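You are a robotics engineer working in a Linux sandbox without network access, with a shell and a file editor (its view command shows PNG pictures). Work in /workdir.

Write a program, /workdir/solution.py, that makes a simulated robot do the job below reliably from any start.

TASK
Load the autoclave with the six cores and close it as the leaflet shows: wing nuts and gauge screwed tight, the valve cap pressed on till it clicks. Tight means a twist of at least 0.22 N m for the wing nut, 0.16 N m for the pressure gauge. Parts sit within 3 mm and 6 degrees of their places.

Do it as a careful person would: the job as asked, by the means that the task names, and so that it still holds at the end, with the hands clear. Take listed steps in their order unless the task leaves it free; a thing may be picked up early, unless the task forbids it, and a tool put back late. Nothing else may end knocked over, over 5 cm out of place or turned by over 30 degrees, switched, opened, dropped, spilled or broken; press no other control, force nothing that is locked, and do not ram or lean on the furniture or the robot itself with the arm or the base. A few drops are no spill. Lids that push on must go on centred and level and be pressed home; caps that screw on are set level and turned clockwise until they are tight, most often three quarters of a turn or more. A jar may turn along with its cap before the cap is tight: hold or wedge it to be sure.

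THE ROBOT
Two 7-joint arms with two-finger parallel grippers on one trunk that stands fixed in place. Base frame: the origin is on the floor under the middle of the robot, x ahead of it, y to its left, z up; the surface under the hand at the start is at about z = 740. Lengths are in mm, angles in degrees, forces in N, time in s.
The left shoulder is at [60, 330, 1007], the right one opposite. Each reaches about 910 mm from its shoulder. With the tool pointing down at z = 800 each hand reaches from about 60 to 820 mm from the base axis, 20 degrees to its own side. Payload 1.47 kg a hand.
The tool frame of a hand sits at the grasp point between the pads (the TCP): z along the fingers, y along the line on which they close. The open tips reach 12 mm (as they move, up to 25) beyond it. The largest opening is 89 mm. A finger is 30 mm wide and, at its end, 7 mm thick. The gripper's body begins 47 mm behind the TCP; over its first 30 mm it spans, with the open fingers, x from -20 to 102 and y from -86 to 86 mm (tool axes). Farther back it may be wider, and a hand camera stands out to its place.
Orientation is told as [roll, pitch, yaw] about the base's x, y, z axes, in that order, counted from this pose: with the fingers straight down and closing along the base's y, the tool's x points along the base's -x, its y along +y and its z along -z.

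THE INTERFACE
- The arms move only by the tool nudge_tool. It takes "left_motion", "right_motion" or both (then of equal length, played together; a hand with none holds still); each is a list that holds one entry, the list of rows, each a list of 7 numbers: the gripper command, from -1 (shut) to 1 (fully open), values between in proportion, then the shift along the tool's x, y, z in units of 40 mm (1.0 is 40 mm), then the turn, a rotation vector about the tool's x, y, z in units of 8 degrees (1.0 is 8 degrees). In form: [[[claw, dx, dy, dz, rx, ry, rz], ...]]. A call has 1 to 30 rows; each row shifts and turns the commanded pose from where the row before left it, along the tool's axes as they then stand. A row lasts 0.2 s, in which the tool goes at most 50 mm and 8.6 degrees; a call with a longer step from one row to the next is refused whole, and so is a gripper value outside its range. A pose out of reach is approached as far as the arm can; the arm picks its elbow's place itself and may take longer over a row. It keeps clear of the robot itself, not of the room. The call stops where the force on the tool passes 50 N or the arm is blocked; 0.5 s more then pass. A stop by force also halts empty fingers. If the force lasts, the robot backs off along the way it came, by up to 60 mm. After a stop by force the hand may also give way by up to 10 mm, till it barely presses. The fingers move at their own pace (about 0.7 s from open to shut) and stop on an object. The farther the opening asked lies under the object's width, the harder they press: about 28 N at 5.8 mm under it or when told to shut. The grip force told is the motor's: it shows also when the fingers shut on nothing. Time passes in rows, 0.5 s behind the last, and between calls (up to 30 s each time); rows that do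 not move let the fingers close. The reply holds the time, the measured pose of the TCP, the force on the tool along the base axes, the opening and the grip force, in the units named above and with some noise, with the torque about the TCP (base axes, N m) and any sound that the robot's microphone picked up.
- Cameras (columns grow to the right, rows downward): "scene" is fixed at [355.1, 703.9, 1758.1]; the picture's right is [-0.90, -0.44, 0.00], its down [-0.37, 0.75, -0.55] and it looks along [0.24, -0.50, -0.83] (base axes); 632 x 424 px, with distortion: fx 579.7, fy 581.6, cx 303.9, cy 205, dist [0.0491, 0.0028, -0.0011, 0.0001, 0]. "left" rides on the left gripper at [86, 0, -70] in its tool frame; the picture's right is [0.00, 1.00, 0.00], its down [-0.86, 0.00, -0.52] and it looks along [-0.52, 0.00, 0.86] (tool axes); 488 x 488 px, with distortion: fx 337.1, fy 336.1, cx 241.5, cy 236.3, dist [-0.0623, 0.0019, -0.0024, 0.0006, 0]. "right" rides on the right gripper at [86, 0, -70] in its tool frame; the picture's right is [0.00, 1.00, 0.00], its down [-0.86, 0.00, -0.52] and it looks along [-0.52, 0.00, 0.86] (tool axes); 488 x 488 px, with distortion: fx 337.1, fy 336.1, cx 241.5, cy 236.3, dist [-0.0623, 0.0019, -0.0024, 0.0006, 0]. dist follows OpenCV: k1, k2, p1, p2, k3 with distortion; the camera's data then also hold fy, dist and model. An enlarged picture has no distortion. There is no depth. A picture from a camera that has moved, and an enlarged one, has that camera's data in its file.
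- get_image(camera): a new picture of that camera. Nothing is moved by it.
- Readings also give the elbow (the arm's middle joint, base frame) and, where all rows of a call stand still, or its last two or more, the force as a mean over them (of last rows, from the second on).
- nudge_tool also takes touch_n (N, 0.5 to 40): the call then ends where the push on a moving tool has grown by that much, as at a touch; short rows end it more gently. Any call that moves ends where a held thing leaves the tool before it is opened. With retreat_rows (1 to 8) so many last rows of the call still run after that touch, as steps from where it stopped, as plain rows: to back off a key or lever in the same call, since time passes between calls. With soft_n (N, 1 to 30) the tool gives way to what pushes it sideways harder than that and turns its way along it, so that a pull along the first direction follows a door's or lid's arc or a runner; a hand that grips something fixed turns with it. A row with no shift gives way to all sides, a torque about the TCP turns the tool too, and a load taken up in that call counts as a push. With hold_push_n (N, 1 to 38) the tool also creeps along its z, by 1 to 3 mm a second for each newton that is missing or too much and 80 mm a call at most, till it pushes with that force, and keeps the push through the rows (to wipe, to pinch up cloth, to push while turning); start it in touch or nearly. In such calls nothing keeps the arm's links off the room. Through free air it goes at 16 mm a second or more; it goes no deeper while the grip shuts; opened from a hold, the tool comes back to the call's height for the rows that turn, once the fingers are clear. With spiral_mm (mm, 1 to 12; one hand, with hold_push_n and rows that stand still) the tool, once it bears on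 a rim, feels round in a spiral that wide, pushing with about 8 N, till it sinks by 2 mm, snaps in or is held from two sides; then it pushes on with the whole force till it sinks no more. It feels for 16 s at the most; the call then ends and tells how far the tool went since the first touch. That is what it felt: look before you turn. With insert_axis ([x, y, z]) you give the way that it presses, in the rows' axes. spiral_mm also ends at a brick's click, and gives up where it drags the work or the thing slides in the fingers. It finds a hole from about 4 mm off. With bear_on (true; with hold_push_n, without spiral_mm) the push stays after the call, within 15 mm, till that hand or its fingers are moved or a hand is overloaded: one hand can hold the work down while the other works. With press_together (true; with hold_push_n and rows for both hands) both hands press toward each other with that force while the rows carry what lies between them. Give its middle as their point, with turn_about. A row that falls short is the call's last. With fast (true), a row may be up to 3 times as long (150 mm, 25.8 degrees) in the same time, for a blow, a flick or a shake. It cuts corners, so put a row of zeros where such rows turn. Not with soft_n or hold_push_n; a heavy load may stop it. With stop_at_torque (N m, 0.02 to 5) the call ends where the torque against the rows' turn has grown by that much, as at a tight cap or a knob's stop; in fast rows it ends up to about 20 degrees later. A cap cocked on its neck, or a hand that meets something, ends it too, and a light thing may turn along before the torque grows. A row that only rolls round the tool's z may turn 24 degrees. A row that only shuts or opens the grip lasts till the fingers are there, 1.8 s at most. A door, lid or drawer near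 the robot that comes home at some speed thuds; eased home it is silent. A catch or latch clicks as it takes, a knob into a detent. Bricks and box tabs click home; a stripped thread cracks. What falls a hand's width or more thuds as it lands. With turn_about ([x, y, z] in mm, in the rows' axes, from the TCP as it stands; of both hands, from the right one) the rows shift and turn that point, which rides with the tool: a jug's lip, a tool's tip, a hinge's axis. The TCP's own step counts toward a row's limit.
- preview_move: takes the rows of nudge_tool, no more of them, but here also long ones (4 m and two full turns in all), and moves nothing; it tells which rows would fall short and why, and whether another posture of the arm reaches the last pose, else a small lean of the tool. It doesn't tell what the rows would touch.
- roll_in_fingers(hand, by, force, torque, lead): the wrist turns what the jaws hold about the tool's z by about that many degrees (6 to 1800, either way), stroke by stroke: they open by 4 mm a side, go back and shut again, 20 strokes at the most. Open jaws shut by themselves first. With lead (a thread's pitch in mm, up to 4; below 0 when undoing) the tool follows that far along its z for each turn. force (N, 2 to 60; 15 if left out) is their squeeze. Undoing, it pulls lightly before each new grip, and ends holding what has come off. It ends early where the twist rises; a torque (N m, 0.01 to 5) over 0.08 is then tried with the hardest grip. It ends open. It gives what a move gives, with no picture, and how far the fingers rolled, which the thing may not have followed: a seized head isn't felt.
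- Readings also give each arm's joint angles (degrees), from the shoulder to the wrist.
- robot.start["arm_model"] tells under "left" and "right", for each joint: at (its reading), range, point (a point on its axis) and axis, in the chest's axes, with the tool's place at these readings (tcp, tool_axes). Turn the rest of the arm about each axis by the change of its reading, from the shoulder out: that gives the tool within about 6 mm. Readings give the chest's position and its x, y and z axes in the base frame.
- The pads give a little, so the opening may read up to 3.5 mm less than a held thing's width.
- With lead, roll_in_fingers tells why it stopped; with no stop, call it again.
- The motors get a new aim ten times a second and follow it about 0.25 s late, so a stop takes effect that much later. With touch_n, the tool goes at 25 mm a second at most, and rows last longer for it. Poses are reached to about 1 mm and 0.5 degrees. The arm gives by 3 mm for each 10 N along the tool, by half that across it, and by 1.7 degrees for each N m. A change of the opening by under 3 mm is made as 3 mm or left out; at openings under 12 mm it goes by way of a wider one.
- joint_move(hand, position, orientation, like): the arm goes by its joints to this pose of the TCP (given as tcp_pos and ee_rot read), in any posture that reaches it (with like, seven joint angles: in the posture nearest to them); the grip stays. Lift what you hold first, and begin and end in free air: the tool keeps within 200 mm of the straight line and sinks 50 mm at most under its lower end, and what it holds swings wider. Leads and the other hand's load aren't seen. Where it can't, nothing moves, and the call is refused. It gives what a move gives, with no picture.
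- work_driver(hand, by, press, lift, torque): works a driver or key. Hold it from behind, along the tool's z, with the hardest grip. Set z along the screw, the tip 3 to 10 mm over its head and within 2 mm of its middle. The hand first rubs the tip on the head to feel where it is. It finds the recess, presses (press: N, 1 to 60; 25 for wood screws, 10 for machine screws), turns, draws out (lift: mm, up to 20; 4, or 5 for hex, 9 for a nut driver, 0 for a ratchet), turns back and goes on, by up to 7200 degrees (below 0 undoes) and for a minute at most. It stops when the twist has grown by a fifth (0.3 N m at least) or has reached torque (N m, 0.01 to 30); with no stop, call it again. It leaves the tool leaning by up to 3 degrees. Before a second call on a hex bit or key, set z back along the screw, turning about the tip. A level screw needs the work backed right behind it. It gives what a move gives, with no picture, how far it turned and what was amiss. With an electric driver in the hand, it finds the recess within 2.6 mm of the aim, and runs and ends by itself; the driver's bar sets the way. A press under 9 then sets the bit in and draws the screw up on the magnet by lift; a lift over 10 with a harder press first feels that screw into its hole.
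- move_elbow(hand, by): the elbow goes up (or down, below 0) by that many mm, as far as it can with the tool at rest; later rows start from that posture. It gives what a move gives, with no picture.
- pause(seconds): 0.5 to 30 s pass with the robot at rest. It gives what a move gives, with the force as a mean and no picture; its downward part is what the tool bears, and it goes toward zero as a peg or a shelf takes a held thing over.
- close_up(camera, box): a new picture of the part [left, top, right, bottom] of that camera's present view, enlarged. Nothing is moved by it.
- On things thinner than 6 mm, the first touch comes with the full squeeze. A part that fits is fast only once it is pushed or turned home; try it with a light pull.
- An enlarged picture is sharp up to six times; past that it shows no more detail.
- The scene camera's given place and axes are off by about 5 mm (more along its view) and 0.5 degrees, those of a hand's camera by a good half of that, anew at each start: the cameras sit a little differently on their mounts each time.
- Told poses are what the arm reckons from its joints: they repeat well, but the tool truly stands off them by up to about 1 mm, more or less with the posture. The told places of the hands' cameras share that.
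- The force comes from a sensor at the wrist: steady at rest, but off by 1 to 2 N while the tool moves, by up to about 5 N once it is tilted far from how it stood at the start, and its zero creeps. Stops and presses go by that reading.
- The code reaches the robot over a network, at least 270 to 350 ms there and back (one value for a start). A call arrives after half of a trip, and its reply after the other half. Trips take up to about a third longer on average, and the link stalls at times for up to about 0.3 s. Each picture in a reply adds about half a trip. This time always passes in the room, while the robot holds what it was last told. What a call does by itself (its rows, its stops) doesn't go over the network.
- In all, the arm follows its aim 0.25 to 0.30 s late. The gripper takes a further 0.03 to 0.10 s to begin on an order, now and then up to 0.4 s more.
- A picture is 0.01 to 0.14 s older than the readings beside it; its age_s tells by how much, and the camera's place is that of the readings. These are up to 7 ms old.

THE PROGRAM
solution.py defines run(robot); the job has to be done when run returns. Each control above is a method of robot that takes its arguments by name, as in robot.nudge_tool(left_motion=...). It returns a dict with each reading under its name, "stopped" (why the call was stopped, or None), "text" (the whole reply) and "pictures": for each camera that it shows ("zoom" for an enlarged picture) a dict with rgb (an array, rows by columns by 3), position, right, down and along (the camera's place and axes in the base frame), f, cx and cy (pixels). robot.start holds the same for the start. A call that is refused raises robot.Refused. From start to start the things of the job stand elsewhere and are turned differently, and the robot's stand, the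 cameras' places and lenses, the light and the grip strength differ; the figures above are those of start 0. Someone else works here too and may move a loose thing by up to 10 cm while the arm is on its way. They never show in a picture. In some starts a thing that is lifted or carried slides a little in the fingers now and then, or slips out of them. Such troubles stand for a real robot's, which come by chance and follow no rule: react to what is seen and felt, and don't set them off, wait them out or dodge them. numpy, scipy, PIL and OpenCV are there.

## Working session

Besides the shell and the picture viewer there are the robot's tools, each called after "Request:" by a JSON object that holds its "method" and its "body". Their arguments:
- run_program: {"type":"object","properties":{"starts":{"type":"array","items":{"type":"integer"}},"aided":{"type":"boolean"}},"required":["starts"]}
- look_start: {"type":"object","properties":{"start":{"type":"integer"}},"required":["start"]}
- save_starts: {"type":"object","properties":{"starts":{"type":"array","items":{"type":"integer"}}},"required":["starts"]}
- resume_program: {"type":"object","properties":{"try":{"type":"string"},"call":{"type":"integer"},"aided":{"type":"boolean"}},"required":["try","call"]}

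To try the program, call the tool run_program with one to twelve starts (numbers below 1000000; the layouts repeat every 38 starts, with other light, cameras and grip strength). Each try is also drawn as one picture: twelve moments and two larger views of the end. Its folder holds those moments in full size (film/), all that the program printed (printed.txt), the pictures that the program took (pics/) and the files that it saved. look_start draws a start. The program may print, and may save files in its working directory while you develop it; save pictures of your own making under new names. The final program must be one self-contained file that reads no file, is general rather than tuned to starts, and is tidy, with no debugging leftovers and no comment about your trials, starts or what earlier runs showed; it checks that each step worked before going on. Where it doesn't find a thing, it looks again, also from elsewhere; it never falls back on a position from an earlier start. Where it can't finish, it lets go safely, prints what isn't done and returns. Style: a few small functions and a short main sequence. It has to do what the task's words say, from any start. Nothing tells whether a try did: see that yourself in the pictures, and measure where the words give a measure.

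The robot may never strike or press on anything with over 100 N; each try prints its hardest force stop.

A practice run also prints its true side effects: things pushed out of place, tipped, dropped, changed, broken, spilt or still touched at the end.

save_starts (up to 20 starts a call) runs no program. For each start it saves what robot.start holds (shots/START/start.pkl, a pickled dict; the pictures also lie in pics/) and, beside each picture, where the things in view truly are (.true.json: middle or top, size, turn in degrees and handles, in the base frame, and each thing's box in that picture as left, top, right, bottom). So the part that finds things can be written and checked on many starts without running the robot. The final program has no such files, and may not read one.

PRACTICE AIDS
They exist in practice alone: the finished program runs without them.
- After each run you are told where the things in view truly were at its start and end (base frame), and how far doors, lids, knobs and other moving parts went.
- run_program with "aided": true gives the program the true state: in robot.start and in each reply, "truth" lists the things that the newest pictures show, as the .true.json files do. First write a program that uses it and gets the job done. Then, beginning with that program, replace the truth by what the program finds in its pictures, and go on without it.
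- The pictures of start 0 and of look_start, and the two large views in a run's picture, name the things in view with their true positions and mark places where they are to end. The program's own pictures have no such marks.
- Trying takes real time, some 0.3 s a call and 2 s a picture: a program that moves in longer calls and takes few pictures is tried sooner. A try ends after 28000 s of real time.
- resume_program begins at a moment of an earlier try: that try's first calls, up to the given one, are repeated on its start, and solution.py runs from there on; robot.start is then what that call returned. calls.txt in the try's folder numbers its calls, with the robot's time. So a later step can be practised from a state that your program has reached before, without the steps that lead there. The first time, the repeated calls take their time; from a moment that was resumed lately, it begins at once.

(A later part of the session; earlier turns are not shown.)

```bash
cd /workdir && cat src/c_view.py src/d_fit.py src/e_parts.py
```

```text
# ---------------------------------------------------------------- pictures

CAMERA = pose([86, 0, -70], np.array([[0, 1, 0], [-0.857, 0, -0.515], [-0.515, 0, 0.857]]).T)
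GREY, BRASS, RED, BARE, WOOD = range(5)


def ramp(values, low, high):
    return np.clip((values - low) / (high - low), 0, 1)


def fill(image, corners, value):
    """Paints the convex hull of the corners, which are given as row and column."""
    cv2.fillConvexPoly(image, cv2.convexHull(np.round(16 * corners[:, 1::-1]).astype(np.int32)), float(value), shift=4)


def disc(radius):
    return cv2.getStructuringElement(cv2.MORPH_ELLIPSE, (2 * int(radius) + 1,) * 2)


class View:
    """An undistorted picture from a hand's camera, with the things that may hide others in it."""

    def __init__(self, picture, arm, blockers=()):
        u, _, v = np.linalg.svd(np.column_stack([picture["right"], picture["down"], picture["along"]]))
        self.arm, self.told = arm, pose(picture["position"], u @ v)
        self.focal, self.centre = picture["f"], np.array([picture["cx"], picture["cy"]])
        self.rgb = cv2.GaussianBlur(picture["rgb"].astype(np.float32), (0, 0), 0.8)
        self.blockers = [(fingers(arm.width), arm.pose), *blockers]
        self.colours = self.sort_colours()

    @property
    def camera(self):
        return self.told @ self.arm.mount

    def scale(self, point):
        """Pixels to the mm at this point."""
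        return self.focal / max(20, apply(inverse(self.camera), point)[2])

    def project(self, points):
        local = apply(inverse(self.camera), points)
        return self.centre + self.focal * local[..., :2] / np.maximum(local[..., 2:], 1)

    def sort_colours(self):
        """How surely each pixel is grey, brass, red, bare bench or wood. The blue bench gives the colour cast."""
        red, green, blue = np.log(self.rgb + 8).transpose(2, 0, 1)
        hues = np.dstack([red - blue, green - (red + blue) / 2])
        if self.arm.tint is None:
            self.arm.tint = np.median(hues[hues[..., 0] <= np.percentile(hues[..., 0], 50)], axis=0)
        warmth, yellow = (hues - self.arm.tint).transpose(2, 0, 1)
        bare, warm = ramp(warmth, 0.21, 0.13), ramp(warmth, 0.42, 0.56)
        brass, red = warm * ramp(yellow, 0.045, 0.085), warm * ramp(yellow, -0.06, -0.14)
        shown = np.ones(warmth.shape, np.float32)
        for shape, frame in self.blockers:
            for solid in shape.solids:
                fill(shown, self.project(apply(frame, solid))[:, ::-1], 0)
        return np.dstack([1 - bare - warm, brass, red, bare, warm - brass - red]) * cv2.erode(shown, disc(4))[..., None]

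    def plan(self, colour, corner, size, cell=1):
        """A colour as it lies on a level grid whose rows run along x from the corner."""
        steps = self.camera[:3, :3].T @ np.column_stack([[0, cell, 0], [cell, 0, 0], corner - self.camera[:3, 3]])
        lens = np.array([[self.focal, 0, self.centre[0]], [0, self.focal, self.centre[1]], [0, 0, 1]])
        return cv2.warpPerspective(self.colours[..., colour].astype(np.float32), lens @ steps, size[::-1],
                                   flags=cv2.INTER_LINEAR | cv2.WARP_INVERSE_MAP)


def snap(arm, point=None, radius=None, blockers=()):
    """A picture from the hand's camera, enlarged round a point if one is given."""
    box = [0, 0, 488, 488]
    if radius:
        x, y, depth = apply(inverse(arm.pose @ CAMERA @ arm.mount), point)
        half = np.clip(337 * radius / depth, 41, 243)
        u, v = np.clip([241.5 + 337 * x / depth, 236.3 + 337 * y / depth], half, 487 - half)
        box = [int(edge) for edge in (u - half, v - half, u + half, v + half)]
    return View(arm.robot.close_up(camera=arm.name, box=box)["pictures"]["zoom"], arm, blockers)


def viewpoint(arm, point, distance, wrist, tilt, lean=0):
    """The tool pose that centres the point in the camera, leaning away from the shoulder by so many degrees."""
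    bearing = heading(point - arm.shoulder)
    axes = turn(polar(lean, bearing - 90)) @ pointing(bearing + wrist, tilt)
    return pose(point - axes @ apply(CAMERA, [0, 0, distance]), axes)

# ---------------------------------------------------------------- shapes, and fitting them to pictures

def circle(radius, z, at=(0, 0), count=48):
    return polar(radius, np.arange(count) * 360 / count, z) + [at[0], at[1], 0]


def lathe(*profile, at=(0, 0), count=48):
    return np.vstack([circle(radius, z, at, count) for radius, z in profile])


def block(xs, ys, zs):
    return np.array(list(product(xs, ys, zs)), float)


class Shape:
    """Convex solids, given by their corners, and closed lines that show on them."""

    def __init__(self, solids, rims=()):
        self.solids, self.rims = list(solids), list(rims)
        self.faces = [np.unique(ConvexHull(solid).equations.round(4), axis=0) for solid in self.solids]
        self.corners = np.vstack(self.solids)
        self.middle = (self.corners.min(0) + self.corners.max(0)) / 2
        self.radius = np.linalg.norm(self.corners - self.middle, axis=1).max()

    def hides(self, eye, points, margin):
        hidden = np.zeros(len(points), bool)
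        for faces in self.faces:
            near = faces[:, :3] @ eye + faces[:, 3] - margin
            far = points @ faces[:, :3].T + faces[:, 3] - margin
            cut = near / np.where(np.abs(near - far) < 1e-9, 1e-9, near - far)
            enters = np.where((near > 0) & (far <= 0), cut, 0).max(1)
            leaves = np.where((near <= 0) & (far > 0), cut, 1).min(1)
            hidden |= ~((near > 0) & (far > 0)).any(1) & (enters < leaves)
        return hidden

    def outline(self, view, frame):
        """Visible edge points in the shape's own axes, and the edges' normals in the picture."""
        loops = [solid[cv2.convexHull(view.project(apply(frame, solid)).astype(np.float32), returnPoints=False)[:, 0]]
                 for solid in self.solids] + self.rims
        points, normals = [], []
        for loop in loops:
            loop = np.vstack([loop, loop[:1]])
            steps = np.diff(view.project(apply(frame, loop)), axis=0)
            lengths = np.linalg.norm(steps, axis=1) + 1e-9
            run = np.append(0, np.cumsum(lengths))
            marks = np.arange(2, run[-1], max(4, run[-1] / 250))
            index = np.searchsorted(run, marks) - 1
            points.append(loop[index] + np.diff(loop, axis=0)[index] * ((marks - run[index]) / lengths[index])[:, None])
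            normals.append(steps[index, ::-1] * [1, -1] / lengths[index, None])
        points, normals = np.vstack(points), np.vstack(normals)
        placed = apply(frame, points)
        pixels = view.project(placed)
        shown = ((pixels > 3) & (pixels < np.array(view.rgb.shape[1::-1]) - 4)).all(1)
        for shape, where, margin in [(self, frame, -0.15)] + [(*blocker, 0.8) for blocker in view.blockers]:
            back = inverse(where)
            shown &= ~shape.hides(apply(back, view.camera[:3, 3]), apply(back, placed), margin)
        return points[shown], normals[shown]


def nearest_edges(image, pixels, normals, reach):
    """Offset along each normal of the best edge within reach, and whether there is one."""
    offsets = np.arange(-np.ceil(reach) - 1, np.ceil(reach) + 1.1, 0.5)
    grid = (pixels[:, None] + offsets[:, None] * normals[:, None]).astype(np.float32)
    profile = cv2.remap(image, grid[..., 0], grid[..., 1], cv2.INTER_LINEAR, borderMode=cv2.BORDER_REPLICATE)
    slope = np.linalg.norm(np.atleast_3d(profile[:, 2:] - profile[:, :-2]), axis=2)
    before, here, after = slope[:, :-2], slope[:, 1:-1], slope[:, 2:]
    peaks = here * (here > before) * (here >= after) * (here > 2.5) * np.exp(-(offsets[2:-2] / reach) ** 2)
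    best = np.arange(len(pixels)), peaks.argmax(1)
    bend = np.minimum(before[best] - 2 * here[best] + after[best], -1e-6)
    return offsets[2:-2][best[1]] + 0.25 * (before[best] - after[best]) / bend, peaks[best] > 0


def nudged(frame, change, centre=np.zeros(3), axes=np.eye(3)):
    """The frame shifted, and turned about one of its points, along the given axes."""
    point = apply(frame, centre)
    return pose(point + axes @ change[:3], turn(axes @ change[3:6])) @ pose(-point) @ frame


def fit(views, shape, frame, spread, reach=3.0, axes=np.eye(3), arm=None):
    """Moves the shape onto the edges in the views; with an arm, that hand's camera mount is fitted too.

    Spread is how far the pose may be off (x, y, z and turns about them), reach how far edges are sought, in mm.
    Returns the pose and the share of the outline that lies on edges.
    """
    spread = np.array(list(spread) + [3, 3, 3, 0.3, 0.3, 0.3] * (arm is not None), float)
    change, share = np.zeros(len(spread)), 0.0

    def place(values):
        if arm:
            arm.mount = pose(values[6:9], turn(values[9:]))
        return nudged(frame, values, shape.middle, axes)

    for scope in np.geomspace(reach, 0.3, 9):
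        where, found, total = place(change), [], 0
        for view in views:
            points, normals = shape.outline(view, where)
            total += len(points)
            if len(points):
                scale = view.scale(apply(where, shape.middle))
                pixels = view.project(apply(where, points))
                offset, seen = nearest_edges(view.rgb, pixels, normals, max(2, scope * scale))
                goal = (pixels * normals).sum(1) + offset
                found.append((view, points[seen], normals[seen], goal[seen], max(0.7, 0.12 * scale, scope * scale / 3)))
        if total < 20:
            return frame, 0.0

        def misses(values):
            where = place(values)
            return np.concatenate([((view.project(apply(where, points)) * normals).sum(1) - goal) / width
                                   for view, points, normals, goal, width in found])

        miss = misses(change)
        slopes = np.column_stack([(misses(change + step) - miss) / 0.01 for step in 0.01 * np.eye(len(change))])
        for _ in range(3):
            weighted = slopes.T * (0.25 / (1 + miss ** 2))
            step = np.linalg.solve(weighted @ slopes + np.diag(spread ** -2), -weighted @ miss - change / spread ** 2)
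            change, miss = change + step, miss + slopes @ step
        share = np.sum(np.abs(miss) < 1.5) / total
    return place(change), share


def match(view, kind, point, reach):
    """Resting poses of a kind within reach of the point, each with how well it suits the colours, the best first."""
    cell, size = 1 + (reach > 150 or kind.shape.radius > 50), kind.shape.radius
    half, eye = int((1.2 * size + 12) / cell), view.camera[:3, 3]
    span, middle = half + reach // cell, np.append(point[:2], TABLE + kind.level)
    seen = {colour: view.plan(colour, middle - [span * cell, span * cell, 0], (2 * span + 1,) * 2, cell)
            for colour in set(kind.colours)}
    found = []
    for rest in kind.rests[::3 if reach > 150 and len(kind.rests) > 12 else 1]:
        frame = pose(np.append(point[:2] - apply(rest, kind.shape.middle)[:2], TABLE)) @ rest
        layers = sorted(zip([apply(frame, solid) for solid in kind.shape.solids], kind.colours), key=lambda layer: layer[0][:, 2].max())
        stencil = np.full((2 * half + 1,) * 2, BARE, np.uint8)
        for corners, colour in layers + [(apply(frame, hole), BARE) for hole in kind.holes]:
            fill(stencil, (eye + (corners - eye) * (middle[2] - eye[2]) / (corners[:, 2:] - eye[2]) - middle) / cell + half, colour)
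        score = weights = 0
        for colour, image in seen.items():
            inside = (stencil == colour).astype(np.float32)
            if inside.sum() * cell ** 2 > 40:
                band = cv2.dilate(inside, disc(6 / cell)) - inside
                weight = inside.sum() ** 0.5
                score = score + weight * cv2.matchTemplate(image, inside / inside.sum() - band / band.sum(), cv2.TM_CCORR)
                weights += weight
        score /= weights
        for peak in np.argwhere((score > 0.3) & (score == cv2.dilate(score, disc(14 / cell)))):
            found.append((score[tuple(peak)], pose([*(peak * cell - reach // cell * cell), 0]) @ frame))
    return sorted(found, key=lambda entry: -entry[0])


# ---------------------------------------------------------------- the parts; each stands on z = 0 as it is to be fitted

STUDS = [polar(66, 45 + 90 * k) for k in range(4)]
RINGS = [polar(28.5, 120 * k) for k in range(3)]
VALVE = polar(36, 0)
WING = [(6.5, 2.2), (12, 2.8), (18.9, 12), (18.9, 18.8), (17.3, 21.5), (12, 21.9), (10.4, 20.3), (6.5, 12)]
ROUND = range(0, 360, 15)


def fingers(width):
    half, tip = width / 2, tip_reach(width)
    solids = [block((-15, 15), (half, half + 7), (tip - 41, tip)),
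              block((-8.5, 8.5), (half, half + 13.5), (tip - 41, tip - 9.5)),
              np.vstack([block((-14, 14), (half, half + 24), [tip - 41]), block((-14, 14), (0, half + 52), [tip - 70])])]
    return Shape(solids + [solid * [1, -1, 1] for solid in solids])


def ring_lines(z):
    return [circle(radius, z, at) for at in RINGS for radius in (15.5, 17.3)]


def standing(period=1, step=15):
    return [spin(yaw) for yaw in range(0, period, step)]


def lying(height, period=360, step=15):
    return [spin(yaw) @ pose([0, 0, height], turn([90, 0, 0])) for yaw in range(0, period, step)]


class Grip:
    """Ways to hold a part such that the jaws close on a line of it, as tool poses in the part's axes."""

    def __init__(self, line, width, yaws, tilts, shifts, depths, axes=np.eye(3)):
        self.line, self.width = np.linspace(*np.array(line, float), 25), width
        self.tools = np.array([pose(self.line[12], axes @ pointing(yaw, tilt)) @ pose([shift, 0, depth - tip_reach(width)])
                               for yaw, tilt, shift, depth in product(yaws, tilts, shifts, depths)])

    def bite(self, tools):
        """The share of the line that lies well between the pads."""
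        local = (self.line - tools[:, None, :3, 3]) @ tools[:, :3, :3]
        inside = (np.abs(local[..., 0]) < 13) & (local[..., 2] < tip_reach(self.width) - 1)
        return inside.mean(1)


class Kind:
    """A sort of part: its shape and colours, how it may lie about, and how it may be held."""

    def __init__(self, name, shape, colours, level, rests, turns, grips, holes=(), drop=2.5):
        self.name, self.shape, self.colours, self.level, self.rests = name, shape, colours, level, rests
        self.turns, self.grips, self.holes, self.drop = np.array([spin(yaw) for yaw in turns]), grips, holes, drop


def axis(top, bottom, at=(0, 0)):
    return [(*at, top), (*at, bottom)]


POT = Shape([lathe((78, -12), (78, -0.5), (77.5, 0), count=96)]
            + [lathe((3.8, 0), (3.8, 31), (2.6, 33), at=at, count=16) for at in STUDS],
            [circle(77.75, -0.2, count=96), circle(48.2, 3, count=96)])
WALL = Shape([np.vstack([polar(radius, [15 * k, 15 * k + 15], z) for radius in radii for z in (-100, top)])
              for k in range(24) for radii, top in (((48.4, 51), 3), ((51, 78), 0))] + POT.solids[1:])
FOOT = Shape([block((-85, 85), (-85, 85), (-100, -84)), block((-10, 16), (-110, 110), (-100, -91)),
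              block((85, 500), (-59, -43), (-100, -82)), lathe((49, -100), (49, -80))])

FLANGE = Kind("pot", Shape(POT.solids[:1]), [GREY], 100, [pose([0, 0, 100])], [0], [])
LEANS = (-20, -10, 0, 10, 20, 30)
ASKEW = (-90, -55, -45, -32, 32, 45, 55, 90)
CARRIER = Kind("carrier", Shape([lathe((46.5, 0), (46.5, 4), count=72), lathe((7, 4), (7, 34), count=24),
                                 lathe((4, 34), (4, 76), (2.3, 78), count=16)], ring_lines(7)),
               [GREY] * 3, 4, standing(120), (0, 120, 240), [Grip(axis(76, 50), 8, range(0, 120, 15), LEANS, [0], [10])])
SHELF = Kind("shelf", Shape([lathe((46.5, 0), (46.5, 3), count=72), lathe((7.5, 3), (7.5, 28), count=24)],
                            ring_lines(6) + [circle(4.5, 28, count=24)]),
             [BRASS] * 2, 3, standing(120), (0, 120, 240), [Grip(axis(28, 12), 15, range(0, 120, 15), LEANS, [0], [6])])
CORE = Kind("core", Shape([lathe((13.2, 0), (14, 0.8), (14, 23.2), (13.2, 24))], [circle(13.7, 23.7)]),
            [GREY], 14, standing() + lying(14, 180, 30), ROUND,
            [Grip(axis(23.5, 6), 28, [0], LEANS, (-10, -5, 0, 5, 10), (0, 4, 8)), Grip(axis(23, 1), 28, [0], ASKEW, [0], [6])], drop=24)
SEAL = Kind("seal", Shape([lathe((58, 0), (59, 1), (59, 7), (58, 8), count=96)], [circle(52.3, 8, count=96)]),
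            [RED], 5, standing(), ROUND, [Grip(axis(8, 0, (0, 54.3)), 9, (0, 180), (-8, 0, 8), [0], [2.5])],
            holes=[circle(52, 5)], drop=6)
LID = Kind("lid", Shape([lathe((60.4, 0), (60.4, 6), count=96), lathe((11, 6), (11, 32), count=24),
                         lathe((5, 32), (5, 39), (3.8, 41), count=16), lathe((7, 6), (7, 11), at=VALVE, count=16),
                         lathe((3, 11), (3, 26), at=VALVE, count=12)]
                        + [lathe((11.5, 0), (11.5, 6), at=at, count=24) for at in STUDS],
                        [circle(4.8, 6, at, 24) for at in STUDS]),
           [GREY] * 3 + [BRASS] * 2 + [GREY] * 4, 6, standing(360, 10), [0], [Grip(axis(32, 12), 22, ROUND, LEANS, [0], [7])])
WASHER = Kind("washer", Shape([lathe((9.7, 0), (10.5, 0.8), (10.5, 4.2), (9.7, 5))], [circle(4.9, 5, count=24), circle(9.7, 5)]),
              [GREY], 18, [pose([0, 0, 15]), np.eye(4)], ROUND, [Grip(axis(5, -4), 21, [0], (-10, 0, 10, 20), (-6, 0, 6), [5])],
              holes=[circle(4.3, 5)], drop=12)
NUT = Kind("wing nut", Shape([lathe((7.4, 0), (8, 0.6), (8, 11.4), (7.4, 12), count=32)]
                             + [np.array([(side * x, y, z) for x, z in WING for y in (-2, 2)]) for side in (-1, 1)]),
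           [BRASS] * 3, 9, lying(8) + standing(180), (0, 180),
           [Grip(axis(18.8, 12), 37.8, [90], (-15, 0, 15) + ASKEW, (-11, -7, 0, 7, 11), (4, 9)),
            Grip([(-12, 0, 11), (12, 0, 11)], 22, (0, 180), [0], (-6, 0, 6), [6], turn([90, 0, 0]))], drop=3.5)
GAUGE = Kind("gauge", Shape([lathe((10, 0), (10.5, 0.5), (10.5, 12.5), (5, 15), count=32), lathe((4.5, 15), (4.5, 22), count=16),
                             apply(pose([0, 0, 46], turn([90, 0, 0])), lathe((23.5, -11), (25, -9.5), (25, 9.5), (23.5, 11)))]),
             [BRASS, BRASS, GREY], 16, lying(11) + standing(180), (0, 180),
             [Grip([(0, -9.5, 46), (0, 9.5, 46)], 50, [90], (-20, 0, 20) + ASKEW, (-6, 0, 6), [10])], drop=1)
CAP = Kind("valve cap", Shape([lathe((11, 0), (11, 14)), lathe((11, 14), (11, 24), (9.5, 26))]),
           [GREY, RED], 20, standing() + lying(11, 360, 30), ROUND,
           [Grip(axis(24, 8), 22, [0], (-30, -20, 0, 20, 30, 40, 50), (-7, 0, 7), [5]), Grip(axis(24, 2), 22, [0], ASKEW, [0], [6])])
KINDS = [CARRIER, SHELF, CORE, SEAL, LID, WASHER, NUT, GAUGE, CAP]
```

```bash
cd /workdir && cat src/f_room.py src/g_find.py
```

```text
# ---------------------------------------------------------------- the bench, and keeping clear of what is on it

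CORNER, CELLS = np.array([150, -750, TABLE]), (950, 1500)
BOARD, CLUTTER, SKY = TABLE + 8, TABLE + 26, TABLE + 78


def lattice(xs, ys, zs):
    return block(*[np.linspace(*span, int(abs(span[1] - span[0]) / 7) + 2) if np.ndim(span) else [span]
                   for span in (xs, ys, zs)])


def hand_points(*widths):
    """Points on the outside of the hand at these openings, in the tool's axes."""
    parts = [lattice((-22, 22), (0, 52), -47), lattice((22, 102), (0, 24), -55), lattice((-57, -22), (0, 38), -75)]
    for width in widths:
        half, tip = width / 2, tip_reach(width)
        parts += [lattice((-15, 15), (half, half + 7), (tip - 40, tip)), lattice((-8.5, 8.5), half + 13.5, (tip - 40, tip - 9.5))]
        for back in np.arange(40, 70, 3):
            wide = 12.5 if back < 51 else 6.5
            parts.append(lattice((-wide, wide), half + np.interp(back, [40, 49, 56.5, 65, 70], [14, 25, 33.5, 50, 55]), tip - back))
    return np.vstack(parts + [part * [1, -1, 1] for part in parts] + [lathe(*[(48, z) for z in range(-290, -89, 20)], count=16)])


def heights(things):
    """A map of how high these things stand, a cell to the mm."""
    image = np.full(CELLS, TABLE, np.float32)
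    for solid in sorted((apply(frame, solid) for shape, frame in things for solid in shape.solids), key=lambda s: s[:, 2].max()):
        fill(image, solid - CORNER, solid[:, 2].max())
    return image


def under(image, points):
    """What a map holds below each point."""
    cells = np.clip(np.round(points[..., :2] - CORNER[:2]).astype(int), 0, np.array(CELLS) - 1)
    return image[cells[..., 0], cells[..., 1]]


def gaps(relief, frames, points):
    """For each pose, how far the points could still sink."""
    frames = np.reshape(frames, (-1, 4, 4))
    placed = points @ frames[:, :3, :3].transpose(0, 2, 1) + frames[:, None, :3, 3]
    return (placed[..., 2] - under(relief, placed)).min(1)


class Bench:
    """What is known of the bench: the pot, what is fitted to it, and where other things lie."""

    def __init__(self, robot):
        self.robot, self.arms = robot, [Arm(robot, "left"), Arm(robot, "right")]
        self.pot, self.fitted, self.working = None, [], self.arms[1]
        self.dice, self.doubt = np.random.default_rng(0), 0
        self.forget()

    def forget(self):
        self.views, self.spent, self.ground = [], [], np.full(CELLS, CLUTTER, np.float32)
        self.bulky = np.zeros(CELLS, bool)

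    def things(self):
        if self.pot is None:
            return []
        return [(WALL, self.pot), (FOOT, self.pot)] + [(shape, self.pot @ frame) for shape, frame in self.fitted]

    def note(self, view):
        """Marks what a view shows to be bare bench or board. What is left in large patches is leaflet, wall or floor."""
        self.ground[(view.plan(WOOD, CORNER, CELLS) > 0.6) & (self.ground > BOARD)] = BOARD
        self.ground[view.plan(BARE, CORNER, CELLS) > 0.6] = TABLE
        covered = np.uint8((self.ground > BOARD) & (heights(self.things()) == TABLE))
        covered = cv2.morphologyEx(covered, cv2.MORPH_CLOSE, np.ones((9, 9)))
        dense = cv2.blur(np.float32(covered), (260, 100)) > 0.88
        self.bulky = (cv2.dilate(np.uint8(dense), np.ones((100, 260))) & covered) > 0

    def relief(self, margin, floor=TABLE, without=None):
        """How high things stand, grown sideways by a margin. The leaflet and the wall rise steeply behind the pot."""
        ground = self.ground.copy()
        if without:
            own = cv2.dilate(heights([without]), disc(5)) > TABLE
            ground[own & (ground > BOARD)] = TABLE if apply(without[1], without[0].corners)[:, 2].min() < TABLE + 5 else BOARD
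        ground = cv2.morphologyEx(ground, cv2.MORPH_OPEN, disc(2))
        behind = int(self.pot[0, 3] + 150 - CORNER[0])
        ground[behind:] = np.maximum(ground[behind:], TABLE + 1.5 * np.cumsum((self.bulky & (ground > BOARD))[behind:], axis=0))
        return np.maximum(floor, cv2.dilate(np.maximum(ground, heights(self.things())), disc(margin)))

    def nearest(self, point):
        return min(self.arms, key=lambda arm: np.linalg.norm(arm.shoulder - point))

    def use(self, arm):
        """Parks the other arm, if it was at work."""
        other, self.working = self.working, arm
        if other is not arm:
            side = np.sign(other.shoulder[1])
            other.rise()
            other.travel(pose([330, 480 * side, 1020], pointing(180 + 30 * side)))


def glide(bench, arm, goal, load=np.zeros((0, 3))):
    """Takes the hand, with the points of its load, over everything to the goal or to just above it."""
    bench.use(arm)
    relief = bench.relief(14, SKY)
    points = np.vstack([hand_points(*np.linspace(0, max(arm.opening, arm.width), 3)), load])
    path = arm.arc(goal)
    for _ in range(8):
        level = path[:, 2, 3] + np.maximum(0, 12 - gaps(relief, path, points))
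        level = np.maximum.reduce([level, np.append(level[1:], 0), np.append(0, level[:-1])])
        path[:, 2, 3] = np.minimum(np.maximum.accumulate(level), np.maximum.accumulate(level[::-1])[::-1])
        far = np.flatnonzero(arm.solve(path)[1][1:-1] < -20) + 1
        if not len(far):
            break
        path[far, :2, 3] += 0.015 * (arm.shoulder[:2] - path[far, :2, 3])
    last = raised(goal, max(0, 12 - gaps(relief, goal, points)[0]))
    if arm.move(*path, last, step=45, twist=8.4):
        show(arm, "BLOCKED")  #D
        raise Trouble("the hand's move was cut short")


# ---------------------------------------------------------------- looking

def middle(kind, frame):
    return apply(frame, kind.shape.middle)


def choose_view(bench, arm, point, distance, wrists, tilt):
    """The first viewpoint, by lean and wrist angle, that the arm reaches and from which nothing hides the point."""
    frames = np.array([viewpoint(arm, point, distance + extra, wrist, tilt, lean)
                       for extra in (0, 50) for lean in (0, 12, -12, 25, -25, 38) for wrist in wrists])
    merit = np.minimum(arm.solve(frames)[1], 3) - 0.01 * np.arange(len(frames))
    if bench.pot is not None:
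        merit += np.minimum(0, gaps(bench.relief(14, SKY), frames, hand_points(89)) - 12) / 3
        for i, eye in enumerate((frames @ CAMERA)[:, :3, 3]):
            merit[i] -= 20 * WALL.hides(apply(inverse(bench.pot), eye), apply(inverse(bench.pot), circle(10, 4) + point), 0).mean()
    return frames[merit.argmax()]


def watch(bench, arm, point, distance, wrists=(180, 130, 230, 85, 275), tilt=31, radius=None):
    """Takes the open hand to a viewpoint and returns the view; with the usual tilt it looks straight down."""
    arm.opening = 89
    glide(bench, arm, choose_view(bench, arm, point, distance, wrists, tilt))
    arm.move(rest=1)
    return snap(arm, point, radius, bench.things())


def look_from_afar(bench, arm, frame, point=None, radius=None):
    """The view from a pose high over the bench, in a list that is empty if the arm can't go there."""
    bench.use(arm)
    arm.rise()
    try:
        arm.travel(frame)
    except bench.robot.Refused as refusal:
        log("refused", desc(frame), refusal)  #D
        return []
    arm.grip(89)
    return [snap(arm, point, radius, bench.things())]


def survey(bench, wander=0):
    """Looks down on the whole bench anew, from places that lie up to so far off the usual ones."""
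    views = []
    for arm in bench.arms:
        for x, y in ((400, 430), (640, 450), (800, 200), (600, 130), (410, 130)):
            point = np.array([x, y * np.sign(arm.shoulder[1]), TABLE]) + polar(wander, bench.dice.uniform(0, 360))
            views += look_from_afar(bench, arm, choose_view(bench, arm, point, 380, (180, 130, 230), 31))
    bench.forget()
    bench.views = views
    for view in views:
        bench.note(view)


def find_pot(bench):
    """Finds the pot, and fits each camera's mount by looking at it from all round."""
    for attempt in range(3):
        survey(bench, 50 * attempt)
        matches = sorted([(score, frame, view) for view in bench.views for score, frame in match(view, FLANGE, view.camera[:3, 3], 200)],
                         key=lambda entry: -entry[0])
        fits = [fit([view], POT, frame, (10, 10, 0.1, 0.1, 0.1, 5), 15) for _, frame, view in matches[:10]]
        pot, share = max(fits, key=lambda entry: entry[1], default=(None, 0))
        log("pot", share, pot is not None and desc(pot))  #D
        if share > 0.5:
            break
    else:
        raise Trouble("the pot is not to be seen")
    for arm in bench.arms[::-1]:
        views = []
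        for distance, wrist, tilt in ((250, 70, 19), (230, 120, 0), (220, 180, 40), (300, 180, 12), (230, 240, 0), (250, 290, 19)):
            frame = choose_view(bench, arm, pot[:3, 3], distance, [wrist], tilt)
            views += look_from_afar(bench, arm, frame, pot[:3, 3], 120)
        pot, share = fit(views, POT, pot, (5, 5, 0.01, 0.05, 0.05, 5), 8, arm=arm)
        log("calibrated", arm.name, desc(pot), share, desc(arm.mount))  #D
    bench.pot = pot


def guesses(bench, kind):
    """Where the survey shows something like this kind of part, the likeliest place first."""
    matches = [(score, middle(kind, frame)) for view in bench.views for score, frame in match(view, kind, view.camera[:3, 3], 290)]
    taken = heights(bench.things()) > TABLE + 40
    points, known = [], [point for owner, point in bench.spent if owner in (kind, None)]
    for score, point in sorted(matches, key=lambda entry: 0.4 * under(bench.bulky, entry[1]) - entry[0]):
        if not under(taken, point) and all(np.linalg.norm((point - other)[:2]) > 25 + kind.shape.radius / 2 for other in known + points):
            points.append(point)
    return points


def best_fit(views, kind, frames):
    """The best fit from these resting poses, unless a clearly better one has the part tipped or propped up."""
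    frame, share = max((fit(views, kind.shape, frame, (3, 3, 3, 0.3, 0.3, 12), 5) for frame in frames), key=lambda entry: entry[1])
    if share > 0.78:
        return frame, share
    changes = [np.zeros(6), *(15 * np.eye(6)[3:5]), *(-15 * np.eye(6)[3:5]), 8 * np.eye(6)[2]]
    fits = [fit(views, kind.shape, nudged(start, change, kind.shape.middle), (3, 3, 4, 12, 12, 12), 5)
            for start in frames[:2] + [frame] for change in changes]
    log("    level", desc(frame), share, "loose", [round(float(x[1]), 2) for x in fits])  #D
    return max([(frame, share)] + [entry for entry in fits if entry[1] > share + 0.1], key=lambda entry: entry[1])


def inspect(bench, kind, point):
    """Looks closely for a part round the point; returns its pose and the views of it, or nothing."""
    for _ in range(2):
        arm = bench.nearest(point)
        above = watch(bench, arm, np.append(point[:2], TABLE), 240)
        bench.note(above)
        matches = [(score - np.linalg.norm((middle(kind, frame) - point)[:2]) / 600 - 0.3 * under(bench.bulky, middle(kind, frame)), frame)
                   for score, frame in match(above, kind, point, 120)]
        score, frame = max(matches, key=lambda entry: entry[0], default=(0, None))
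        log("inspect", kind.name, point, "score", round(score, 2), frame is not None and desc(frame))  #D
        if score < 0.25:
            drawn(above, name="none_" + kind.name)  #D
            return None
        point, before = middle(kind, frame), point
        if np.linalg.norm((point - before)[:2]) < 50:
            break
    frames = [frame for _, frame in sorted(matches, key=lambda entry: -entry[0]) if np.linalg.norm(middle(kind, frame) - point) < 20]
    views = [above, watch(bench, arm, point, 170 + kind.shape.radius, (120, 240, 180, 80, 280), -4, kind.shape.radius + 25)]
    frame, share = best_fit(views, kind, frames[:8])
    log("  fit", desc(frame), round(share, 2))  #D
    drawn(views[1], (kind.shape, frame), name="look_" + kind.name)  #D
    return (frame, views) if share > 0.45 else None


def find(bench, kind, near=None):
    """The pose of a loose part of this kind and views of it. It is sought near the given point first."""
    for attempt in range(4):
        if attempt:
            survey(bench, 40 * attempt)
        sighting = near is not None and inspect(bench, kind, near)
        for point in [] if sighting else guesses(bench, kind)[:3 + attempt]:
            sighting = inspect(bench, kind, point)
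            if sighting:
                break
            bench.spent.append((kind, point))
        if sighting:
            return sighting
        if attempt: 1 / 0  #D
    raise Trouble(f"no loose {kind.name} is to be seen")
```

```bash
cd /workdir && cat src/h_handle.py src/i_steps.py src/x_dev.py; for f in y1 y2 y4 y5; do echo "#### $f"; cat src/$f.py; done
```

```text
# ---------------------------------------------------------------- planning

def squared(frame):
    """A part's pose made exactly upright if it nearly is, or with its x axis level if it lies."""
    if slant(frame) < 5:
        return pose(frame[:3, 3]) @ spin(heading(frame[:3, 0]))
    if slant(frame) > 45:
        return frame @ spin(wrap(heading(frame[2]) + 90, 180))
    return frame


def strain(arm, tools, usable):
    """How awkward the usable poses are for the arm; infinite for the rest and for those out of reach."""
    ease = np.full(len(tools), -99.0)
    if usable.any():
        ease[usable] = arm.solve(tools[usable])[1]
    return np.where(ease < -24, np.inf, np.maximum(0, 15 - ease) / 20) + 2 * (1 + tools[:, 2, 2])


def lifted(tools, by):
    return tools + np.multiply.outer(by, pose(UP) - np.eye(4))


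def grasps(bench, kind, frame):
    """For each arm and way to hold the part, the best pose to take it from: cost, arm, grip and tool pose."""
    tight, wide = (bench.relief(margin, without=(kind.shape, frame)) for margin in (2, 6))
    found = []
    for grip in kind.grips:
        parts = np.tile(squared(frame) @ kind.turns, (len(grip.tools), 1, 1))
        tools, hand = parts @ np.repeat(grip.tools, len(kind.turns), axis=0), hand_points(grip.width, grip.width + 12)
        tools = lifted(tools, np.maximum(0, 1.5 - gaps(tight, tools, hand)))
        bite = grip.bite(np.linalg.inv(parts) @ tools)
        cost = 1.5 * (1 - bite) + 0.5 * (gaps(wide, tools, hand) < 1) + bench.doubt * bench.dice.random(len(tools))
        for arm in bench.arms:
            total = (cost + strain(arm, tools, bite > 0.35)).reshape(len(grip.tools), -1)
            best = total.argmin(1) + len(kind.turns) * np.arange(len(total))
            found += [(total.flat[i], arm, grip, tools[i], parts[i]) for i in best if np.isfinite(total.flat[i])]
    return sorted(found, key=lambda entry: entry[0])


def landing(relief, arm, grip, held, seats, drop):
    """The cost of the best seat for a part so held, that seat, and how far above it the hand has to let go."""
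    tools = seats @ inverse(held)
    rise = np.maximum(-3, 1 - gaps(relief, tools, hand_points(grip.width + 6)))
    cost = (rise + 3) / (drop + 3) + strain(arm, lifted(tools, rise), rise < drop)
    return cost.min(), seats[cost.argmin()], rise[cost.argmin()]


def free_spots(bench, kind, frame, seat):
    """Bare places on the bench from which the arm nearest to the seat takes a part with ease."""
    room = cv2.distanceTransform(np.uint8(bench.relief(1, without=(kind.shape, frame)) == TABLE), cv2.DIST_L2, 5)
    spots = block(range(300, 800, 15), range(-500, 500, 15), [TABLE])
    clear, shoulder = under(room, spots) - kind.shape.radius, bench.nearest(seat[:3, 3]).shoulder
    cost = (np.abs(np.linalg.norm((spots - shoulder)[:, :2], axis=1) - 480) + np.linalg.norm(spots - frame[:3, 3], axis=1) / 3
            - 4 * np.minimum(clear, 55) + 60 * bench.doubt * bench.dice.random(len(spots)))
    chosen = []
    for spot in spots[np.argsort(cost)][clear[np.argsort(cost)] > 15]:
        if len(chosen) < 6 and all(np.linalg.norm(spot - other) > 90 for other in chosen):
            chosen.append(spot)
    return chosen


def plan(bench, kind, frame, seats):
    """Arm, grip, tool pose, the part's pose and its goals: the seats if one grasp serves, else a place on the bench."""
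    options, relief = grasps(bench, kind, frame), bench.relief(2, without=(kind.shape, frame))
    spots, shoulder = free_spots(bench, kind, frame, seats[0]), bench.nearest(seats[0, :3, 3]).shoulder
    tiers = [(seats, kind.drop, 4)] + [(pose(spot) @ np.array(standing(360, 30)), 3, 4) for spot in spots]
    if slant(frame) > 45:
        height = -apply(lying(0)[0], kind.shape.corners)[:, 2].min()
        tiers += [(np.array([pose(spot) @ spin(heading(spot - shoulder) - 90 + by) @ lying(height)[0] @ spin(side)
                             for by in (-40, 0, 40) for side in (0, 180)]), 3, 4) for spot in spots]
    for goals, drop, limit in tiers + [(goals, drop, np.inf) for goals, drop, _ in tiers]:
        best = limit, None
        for cost, arm, grip, tool, part in options:
            if cost < best[0]:
                cost += landing(relief, arm, grip, inverse(tool) @ part, goals, drop)[0]
                best = min(best, (cost, (arm, grip, tool, part, goals)), key=lambda entry: entry[0])
        if best[1]:
            log("plan", kind.name, best[1][0].name, "cost", round(best[0], 2), "of", len(options), "direct" if goals is seats else "relay " + desc(goals[0]), "tool", desc(best[1][2]), "in part", desc(inverse(best[1][3]) @ best[1][2]))  #D
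            return best[1]
    raise Trouble(f"the {kind.name} lies where no hand can take it")


# ---------------------------------------------------------------- handling

def lower(arm, tool, touch=5):
    """Takes the hand straight down onto the pose, ending at a touch; returns how far short it stayed."""
    above = max(0, arm.aim[2, 3] - tool[2, 3])
    if not np.allclose(arm.aim, raised(tool, above), atol=0.01):
        arm.move(raised(tool, above))
    if above <= 8 or not arm.move(raised(tool, 8), step=10, touch_n=touch):
        arm.move(tool, step=2, touch_n=touch, rest=1)
    return arm.pose[2, 3] - tool[2, 3]


def take(bench, kind, frame, views, seats):
    """Picks the part up; returns the arm, the grip, the part's pose in the hand and where it can go."""
    for _ in range(3):
        arm, grip, tool, part, goals = plan(bench, kind, frame, seats)
        arm.opening = grip.width + 12
        glide(bench, arm, tool)
        arm.move(rest=1)
        view = snap(arm, middle(kind, frame), kind.shape.radius + 20, bench.things())
        seen, share = fit([view], kind.shape, frame, (2, 2, 0.3, 0.5, 0.5, 3))
        log("  hover", desc(seen), round(share, 2))  #D
        drawn(view, (kind.shape, seen), name="hover_" + kind.name)  #D
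        if share < 0.3:
            raise Trouble(f"the {kind.name} has moved")
        shift, frame = pose(middle(kind, seen) - middle(kind, frame)), seen
        if np.linalg.norm(shift[:3, 3]) < 2.5:
            break
    tool, part = shift @ tool, shift @ part
    short = lower(arm, tool)
    show(arm, "  down")  #D
    if short > 3:
        raise Trouble(f"something is in the way of the {kind.name}")
    arm.grip(0)
    show(arm, "  shut")  #D
    if abs(arm.width - grip.width) > 4:
        raise Trouble(f"the jaws have missed the {kind.name}")
    held = inverse(arm.pose) @ part
    bench.spent.append((None, middle(kind, frame)))
    if arm.move(raised(arm.aim, 25), step=10):
        raise Trouble(f"the {kind.name} did not come up")
    return arm, grip, held, goals


def in_hand(bench, arm, kind, held):
    """Sees how the part now lies in the hand and, if the pot is in view, where exactly that stands."""
    arm.move(rest=1)
    frame = arm.pose @ held
    view = snap(arm, middle(kind, frame), kind.shape.radius + 15)
    frame, share = fit([view], kind.shape, frame, (1.5, 1, 3, 2, 6, 6), 6, arm.pose[:3, :3])
    log("  in hand", desc(held), "->", desc(inverse(arm.pose) @ frame), round(share, 2))  #D
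    drawn(view, (kind.shape, frame), name="hand_" + kind.name)  #D
    if share < 0.3:
        raise Trouble(f"the {kind.name} is not in the hand as it should be")
    if apart(frame, bench.pot) < 100:
        view = snap(arm, bench.pot[:3, 3], 100, [(kind.shape, frame)] + bench.things()[2:])
        pot, share = fit([view], POT, bench.pot, (1, 1, 0.3, 0.05, 0.05, 0.3), 2.5)
        log("  pot", desc(pot), round(share, 2))  #D
        bench.pot = pot if share > 0.35 else bench.pot
    return inverse(arm.pose) @ frame


def deliver(bench, arm, kind, grip, held, goals, drop):
    """Sets the held part down on the best of the goals; returns that goal and the part's pose in the hand."""
    pot = bench.pot
    for _ in range(3):
        _, goal, rise = landing(bench.relief(2), arm, grip, held, goals, drop + 20)
        glide(bench, arm, goal @ inverse(held), apply(held, kind.shape.corners))
        held, before = in_hand(bench, arm, kind, held), held
        if np.abs(apply(held, kind.shape.corners) - apply(before, kind.shape.corners)).max() < 3:
            break
    if apart(goal, pot) < 100:
        goal = bench.pot @ inverse(pot) @ goal
    rise = landing(bench.relief(2), arm, grip, held, goal[None], drop + 20)[2]
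    tool = raised(goal @ inverse(held), rise)
    short = lower(arm, tool, 6)
    show(arm, f"  set: rise {rise:.1f} short {short:.1f} part {desc(arm.pose @ held)} goal {desc(goal)}")  #D
    if short + rise > drop + 2:
        raise Trouble(f"the {kind.name} does not go down")
    return goal, held


def let_go(arm, width):
    """Eases off, opens the jaws a little and takes the hand straight up."""
    arm.move(raised(arm.aim, arm.pose[2, 3] - arm.aim[2, 3] + 0.5))
    arm.grip(width + 6)
    arm.move(raised(arm.aim, 20), step=5)
    arm.move(raised(arm.aim, 50))


# ---------------------------------------------------------------- the steps

def recover(bench):
    """Opens the working hand and takes it up; returns the place over which it was."""
    arm = bench.working
    place = arm.pose[:3, 3].copy()
    arm.grip(arm.width + 10)
    arm.rise()
    return place


def check(bench, kind, goal):
    """The pose in which the part is seen at its seat; it has to be within the tolerance."""
    arm, point = bench.working, middle(kind, goal)
    view = watch(bench, arm, point, 230, radius=kind.shape.radius + 25)
    frame, share = fit([view], kind.shape, goal, (2, 2, 1, 3, 3, 5), 4)
    log("  check", kind.name, desc(frame), "goal", desc(goal), round(share, 2))  #D
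    drawn(view, (kind.shape, frame), name="check_" + kind.name)  #D
    return frame


def install(bench, kind, seat, turns, fasten=None):
    """Fetches a part and fits it at the seat, which is given in the pot's axes. Returns where it is seen there."""
    near, bench.doubt = None, 0
    for _ in range(10):
        try:
            frame, views = find(bench, kind, near)
            near, seats = middle(kind, frame), bench.pot @ seat @ turns
            arm, grip, held, goals = take(bench, kind, frame, views, seats)
            goal, held = deliver(bench, arm, kind, grip, held, goals, kind.drop if goals is seats else 3)
            near = middle(kind, goal)
            if fasten and goals is seats:
                fasten(bench, arm, kind, grip, held, goal)
            let_go(arm, grip.width)
            if goals is seats:
                bench.fitted.append((kind.shape, inverse(bench.pot) @ check(bench, kind, goal)))
                return bench.fitted[-1][1]
        except Trouble as trouble:
            log("TROUBLE", trouble)  #D
            recover(bench)
            bench.doubt += 0.3
            if bench.doubt > 0.7: raise  #D
    raise Trouble(f"the {kind.name} is not fitted")


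def load_tray(bench, tray, level):
    for ring in RINGS:
        install(bench, CORE, squared(tray) @ pose(ring + [0, 0, level]), np.array(standing(360, 5)))


import pickle,os,glob,json,time
LOG=open('log.txt','w');SHOT=[0];ROB=[None]
np.set_printoptions(precision=2,suppress=True,linewidth=200)
def log(*a): print(f'{ROB[0].n if ROB[0] else 0:4d}',*[round(x,2) if isinstance(x,float) else x for x in a],file=LOG,flush=True)
def desc(T):
    return f"[{T[0,3]:.1f} {T[1,3]:.1f} {T[2,3]:.1f} sl{slant(T):.1f}@{heading(T[:3,2]):.0f} hx{heading(T[:3,0]):.1f}]"
def show(a,t=''):
    log(t,a.name,desc(a.pose),'err',a.pose[:3,3]-a.aim[:3,3],'w',a.width,'F',a.force,'T',a.torque,*[l[:300].replace("the force on the tool changed by as much as was asked; the commanded pose now lies on the row's line, as far along as the tool got",'TOUCH') for l in a.text.split('\n') if not l.startswith(('left_','right_','chest','left joints','right joints','stops so far'))])
class Counted:
    """counts calls, keeps the last reply"""
    def __init__(s,robot):
        s.r=robot;s.n=0;s.start=dict(robot.start);s.Refused=robot.Refused;s.last=robot.start;ROB[0]=s
        if 'arm_model' not in s.start: s.start['arm_model']=pickle.load(open('/workdir/shots/0/start.pkl','rb'))['arm_model']
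    def __getattr__(s,k):
        def f(**kw):
            s.n+=1;r=getattr(s.r,k)(**kw);s.last=r
            for l in r['text'].split('\n'):
                if any(w in l for w in ('sound','heard','thud','click','crack','left the','slip')): log('   !!',l[:200])
            return r
        return f
def drawn(v,*sf,name=None):
    im=v.rgb.astype(np.uint8).copy()
    for s,f in sf:
        for u in v.project(apply(f,s.outline(v,f)[0])): cv2.circle(im,tuple(np.round(u*16).astype(int).tolist()),12,(0,255,0),-1,cv2.LINE_AA,4)
    n=f'{ROB[0].n:04d}_{name}'.replace(' ','');cv2.putText(im,n,(5,22),0,.7,(255,255,0),2)
    cv2.imwrite(n+'.jpg',im[...,::-1])
def truths(robot,*names):
    for t in robot.last.get('truth',[]):
        if not names or any(n in t['name'] for n in names): log('   truth',t['name'],t['centre'],t['yaw'],t['tilt'],t['foot_top_z'])
def keep(bench,name='bench'):
    """state for resumed experiments"""
    pickle.dump(dict(pot=bench.pot,fitted=[([k.name for k in KINDS if k.shape is s][0],f) for s,f in bench.fitted],ground=bench.ground.astype(np.uint16),bulky=bench.bulky,working=bench.working.name,
        arms=[(a.mount,a.tint,a.opening,a.aim) for a in bench.arms]),open(f'{name}{ROB[0].n}.pkl','wb'))
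def restore(bench,path):
    D=pickle.load(open(path,'rb'));bench.pot=D['pot'];bench.fitted=[({k.name:k for k in KINDS}[n].shape,f) for n,f in D['fitted']]
    bench.ground=D['ground'].astype(np.float32);bench.bulky=D['bulky'];bench.working=[a for a in bench.arms if a.name==D['working']][0]
    for a,x in zip(bench.arms,D['arms']): a.mount,a.tint,a.opening,a.aim=x
#### y1


def run(robot):
    robot=Counted(robot);bench=Bench(robot)
    find_pot(bench)
    carrier=install(bench,CARRIER,pose([0,0,-80]),CARRIER.turns)
    load_tray(bench,carrier,4)
    shelf=install(bench,SHELF,pose([*carrier[:2,3],-48]),SHELF.turns)
    load_tray(bench,shelf,3)
    install(bench,SEAL,pose(),SEAL.turns)
    install(bench,LID,pose([0,0,8])@spin(-90),LID.turns)
    for stud in STUDS: install(bench,WASHER,pose(stud+[0,0,14]),WASHER.turns)
    keep(bench)
#### y2


def run(robot):
    robot=Counted(robot);bench=Bench(robot)
    find_pot(bench)
    install(bench,SEAL,pose(),SEAL.turns)
    install(bench,LID,pose([0,0,8])@spin(-90),LID.turns)
    for stud in STUDS: install(bench,WASHER,pose(stud+[0,0,14]),WASHER.turns)
    survey(bench)
    keep(bench);pickle.dump([(v.arm.name,v.told,v.focal,v.centre,v.rgb.astype(np.uint8),v.blockers[0][1]) for v in bench.views],open('views.pkl','wb'))
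    for k in (NUT,GAUGE,CAP): log(k.name,guesses(bench,k))
#### y4


def psi(a,F=None):
    F=a.aim if F is None else F
    return (heading(F[:3,1])-90-heading(F[:3,3]-a.shoulder))%360
def strokes(bench,arm,kind,now,goal,line,width,depth,opening,more):
    F=min([pose([*goal[:2,3],now[2,3]])@spin(heading(now[:3,0])+y)@pose([0,0,line],pointing(90))@pose([0,0,depth-tip_reach(width)]) for y in (0,180)],key=lambda F:abs(psi(arm,F)-220))
    up=F[2,3]-now[2,3]
    arm.opening=opening;glide(bench,arm,F);lower(arm,F);show(arm,'down');arm.grip(0);show(arm,'shut')
    total=0
    for k in range(12):
        amount=psi(arm)-90;p0=psi(arm)
        st=arm.move(*[arm.aim@spin(amount*f) for f in (.5,1)],twist=12,stop_at_torque=0.12,rest=2);total+=p0-psi(arm);show(arm,f'turn{k} total {total:.0f}')
        if st: break
        arm.grip(opening)
        arm.move(*[arm.aim@spin(-90*f) for f in (1,2)],twist=23.5,rest=1)
        f=fit([snap(arm,middle(kind,now),kind.shape.radius+12)],kind.shape,pose([*goal[:2,3],now[2,3]])@spin(heading(arm.aim[:3,1])),(.01,.01,2,.1,.1,5),3);log(kind.name,desc(f[0]),f[1]);now=f[0]
        arm.move(raised(arm.aim,now[2,3]+up-arm.aim[2,3]))
        arm.grip(0);log('w',arm.width,arm.force,arm.torque)
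    arm.move(rest=4);show(arm,'rest')
    for k in range(more):
        if psi(arm)<40:break
        arm.move(arm.aim@spin(3),twist=1.5,rest=3);log(f'more {psi(arm):.1f} {psi(arm,arm.pose):.1f}',arm.width,arm.force,arm.torque,arm.stopped)
    arm.grip(opening);show(arm,'open');v=snap(arm,middle(kind,now),kind.shape.radius+12)
    now,sh=fit([v],kind.shape,pose([*goal[:2,3],now[2,3]])@spin(heading(arm.aim[:3,1])),(.01,.01,2,.1,.1,20),5);log('end',desc(now),sh);drawn(v,(kind.shape,now),name='end')
    arm.rise();bench.fitted.append((kind.shape,inverse(bench.pot)@now))
def seat(bench,kind,at,near):
    seats=bench.pot@pose(at)@np.array(standing(360))
    for _ in range(3):
        frame,views=find(bench,kind,near)
        arm,grip,held,goals=take(bench,kind,frame,views,seats)
        goal,held=deliver(bench,arm,kind,grip,held,goals,20 if goals is seats else 3);now=arm.pose@held;near=middle(kind,now)
        let_go(arm,grip.width)
        if goals is seats: return arm,now,goal
def run(robot):
    robot=Counted(robot);bench=Bench(robot);restore(bench,'/workdir/runs/022_start0/bench296.pkl')
    arm,now,goal=seat(bench,NUT,STUDS[2]+[0,0,19],np.array([557,-106,748.]))
    strokes(bench,arm,NUT,now,goal,15.4,38,9,48,14)
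    arm,now,goal=seat(bench,GAUGE,[0,0,40],np.array([610,-101,751.]))
    strokes(bench,arm,GAUGE,now,goal,46,50,10,64,14)
#### y5


def psi(a,F=None):
    F=a.aim if F is None else F
    return (heading(F[:3,1])-90-heading(F[:3,3]-a.shoulder))%360
def strokes(bench,arm,kind,now,goal,tips,width,opening,pitch,fast,more):
    F=min([pose([*goal[:2,3],now[2,3]+tips+tip_reach(width)],pointing(heading(now[:3,0])+y)) for y in (0,180)],key=lambda F:abs(psi(arm,F)-220))
    arm.opening=opening;glide(bench,arm,F);lower(arm,F);show(arm,'down');arm.grip(0);show(arm,'shut')
    total=0;st=False
    for k in range(16):
        while psi(arm)>91 and not st:
            amount=psi(arm)-90 if total<fast else min(44,psi(arm)-90);p0=psi(arm)
            st=arm.move(*[raised(arm.aim@spin(amount*f),-pitch*amount*f/360) for f in (.5,1)],twist=12 if total<fast else 1.5,stop_at_torque=0.2);total+=p0-psi(arm)
            if total>fast or k<2: show(arm,f'turn{k} total {total:.0f}')
        if st: break
        arm.grip(opening)
        arm.move(*[arm.aim@spin(-90*f) for f in (1,2)],twist=23.5,rest=1)
        arm.grip(0)
    arm.move(rest=4);show(arm,'rest')
    for k in range(more):
        if psi(arm)<40:break
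        arm.move(arm.aim@spin(1.5),twist=1.5,rest=3);log(f'more {psi(arm):.1f} {psi(arm,arm.pose):.1f}',arm.width,arm.force,arm.torque,arm.stopped)
    arm.grip(opening);show(arm,'open');v=snap(arm,middle(kind,now),kind.shape.radius+12)
    now,sh=fit([v],kind.shape,goal@spin(heading(arm.aim[:3,0])-heading(goal[:3,0])),(1,1,2,.1,.1,20),5);log('end',desc(now),sh);drawn(v,(kind.shape,now),name='end')
    arm.rise();bench.fitted.append((kind.shape,inverse(bench.pot)@now))
def seat(bench,kind,at,near):
    seats=bench.pot@pose(at)@np.array(standing(360))
    for _ in range(3):
        frame,views=find(bench,kind,near)
        arm,grip,held,goals=take(bench,kind,frame,views,seats)
        goal,held=deliver(bench,arm,kind,grip,held,goals,20 if goals is seats else 3);now=arm.pose@held;near=middle(kind,now)
        let_go(arm,grip.width)
        if goals is seats: return arm,now,goal
def run(robot):
    robot=Counted(robot);bench=Bench(robot);restore(bench,'/workdir/runs/022_start0/bench296.pkl')
    arm,now,goal=seat(bench,NUT,STUDS[2]+[0,0,19],np.array([557,-106,748.]))
    strokes(bench,arm,NUT,now,goal,15.5,4,48,1.25,1800,14)
    arm,now,goal=seat(bench,GAUGE,[0,0,40],np.array([610,-101,751.]))
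    strokes(bench,arm,GAUGE,now,goal,40,22,64,3,800,6)
    kind=CAP;seats=bench.pot@pose([0,-36,19])@np.array(standing(360))
    frame,views=find(bench,kind,np.array([694,85,753.]))
    arm,grip,held,goals=take(bench,kind,frame,views,seats)
    goal,held=deliver(bench,arm,kind,grip,held,goals,20)
    for k in range(8):
        arm.move(raised(arm.aim,-2),step=1,touch_n=10,rest=3);show(arm,f'press {desc(arm.pose@held)}')
        if arm.force[2]>35: break
    drawn(snap(arm,middle(kind,arm.pose@held),35),(kind.shape,arm.pose@held),name='pressed')
    let_go(arm,22)
    V=[watch(bench,arm,middle(kind,goal),180,(w,),t,60) for w,t in ((120,-20),(240,-20))]
    now,sh=fit(V,kind.shape,goal,(2,2,3,3,3,8),4);log('after',desc(now),sh)
    for i,v in enumerate(V): drawn(v,(kind.shape,now),name=f'after{i}')
```

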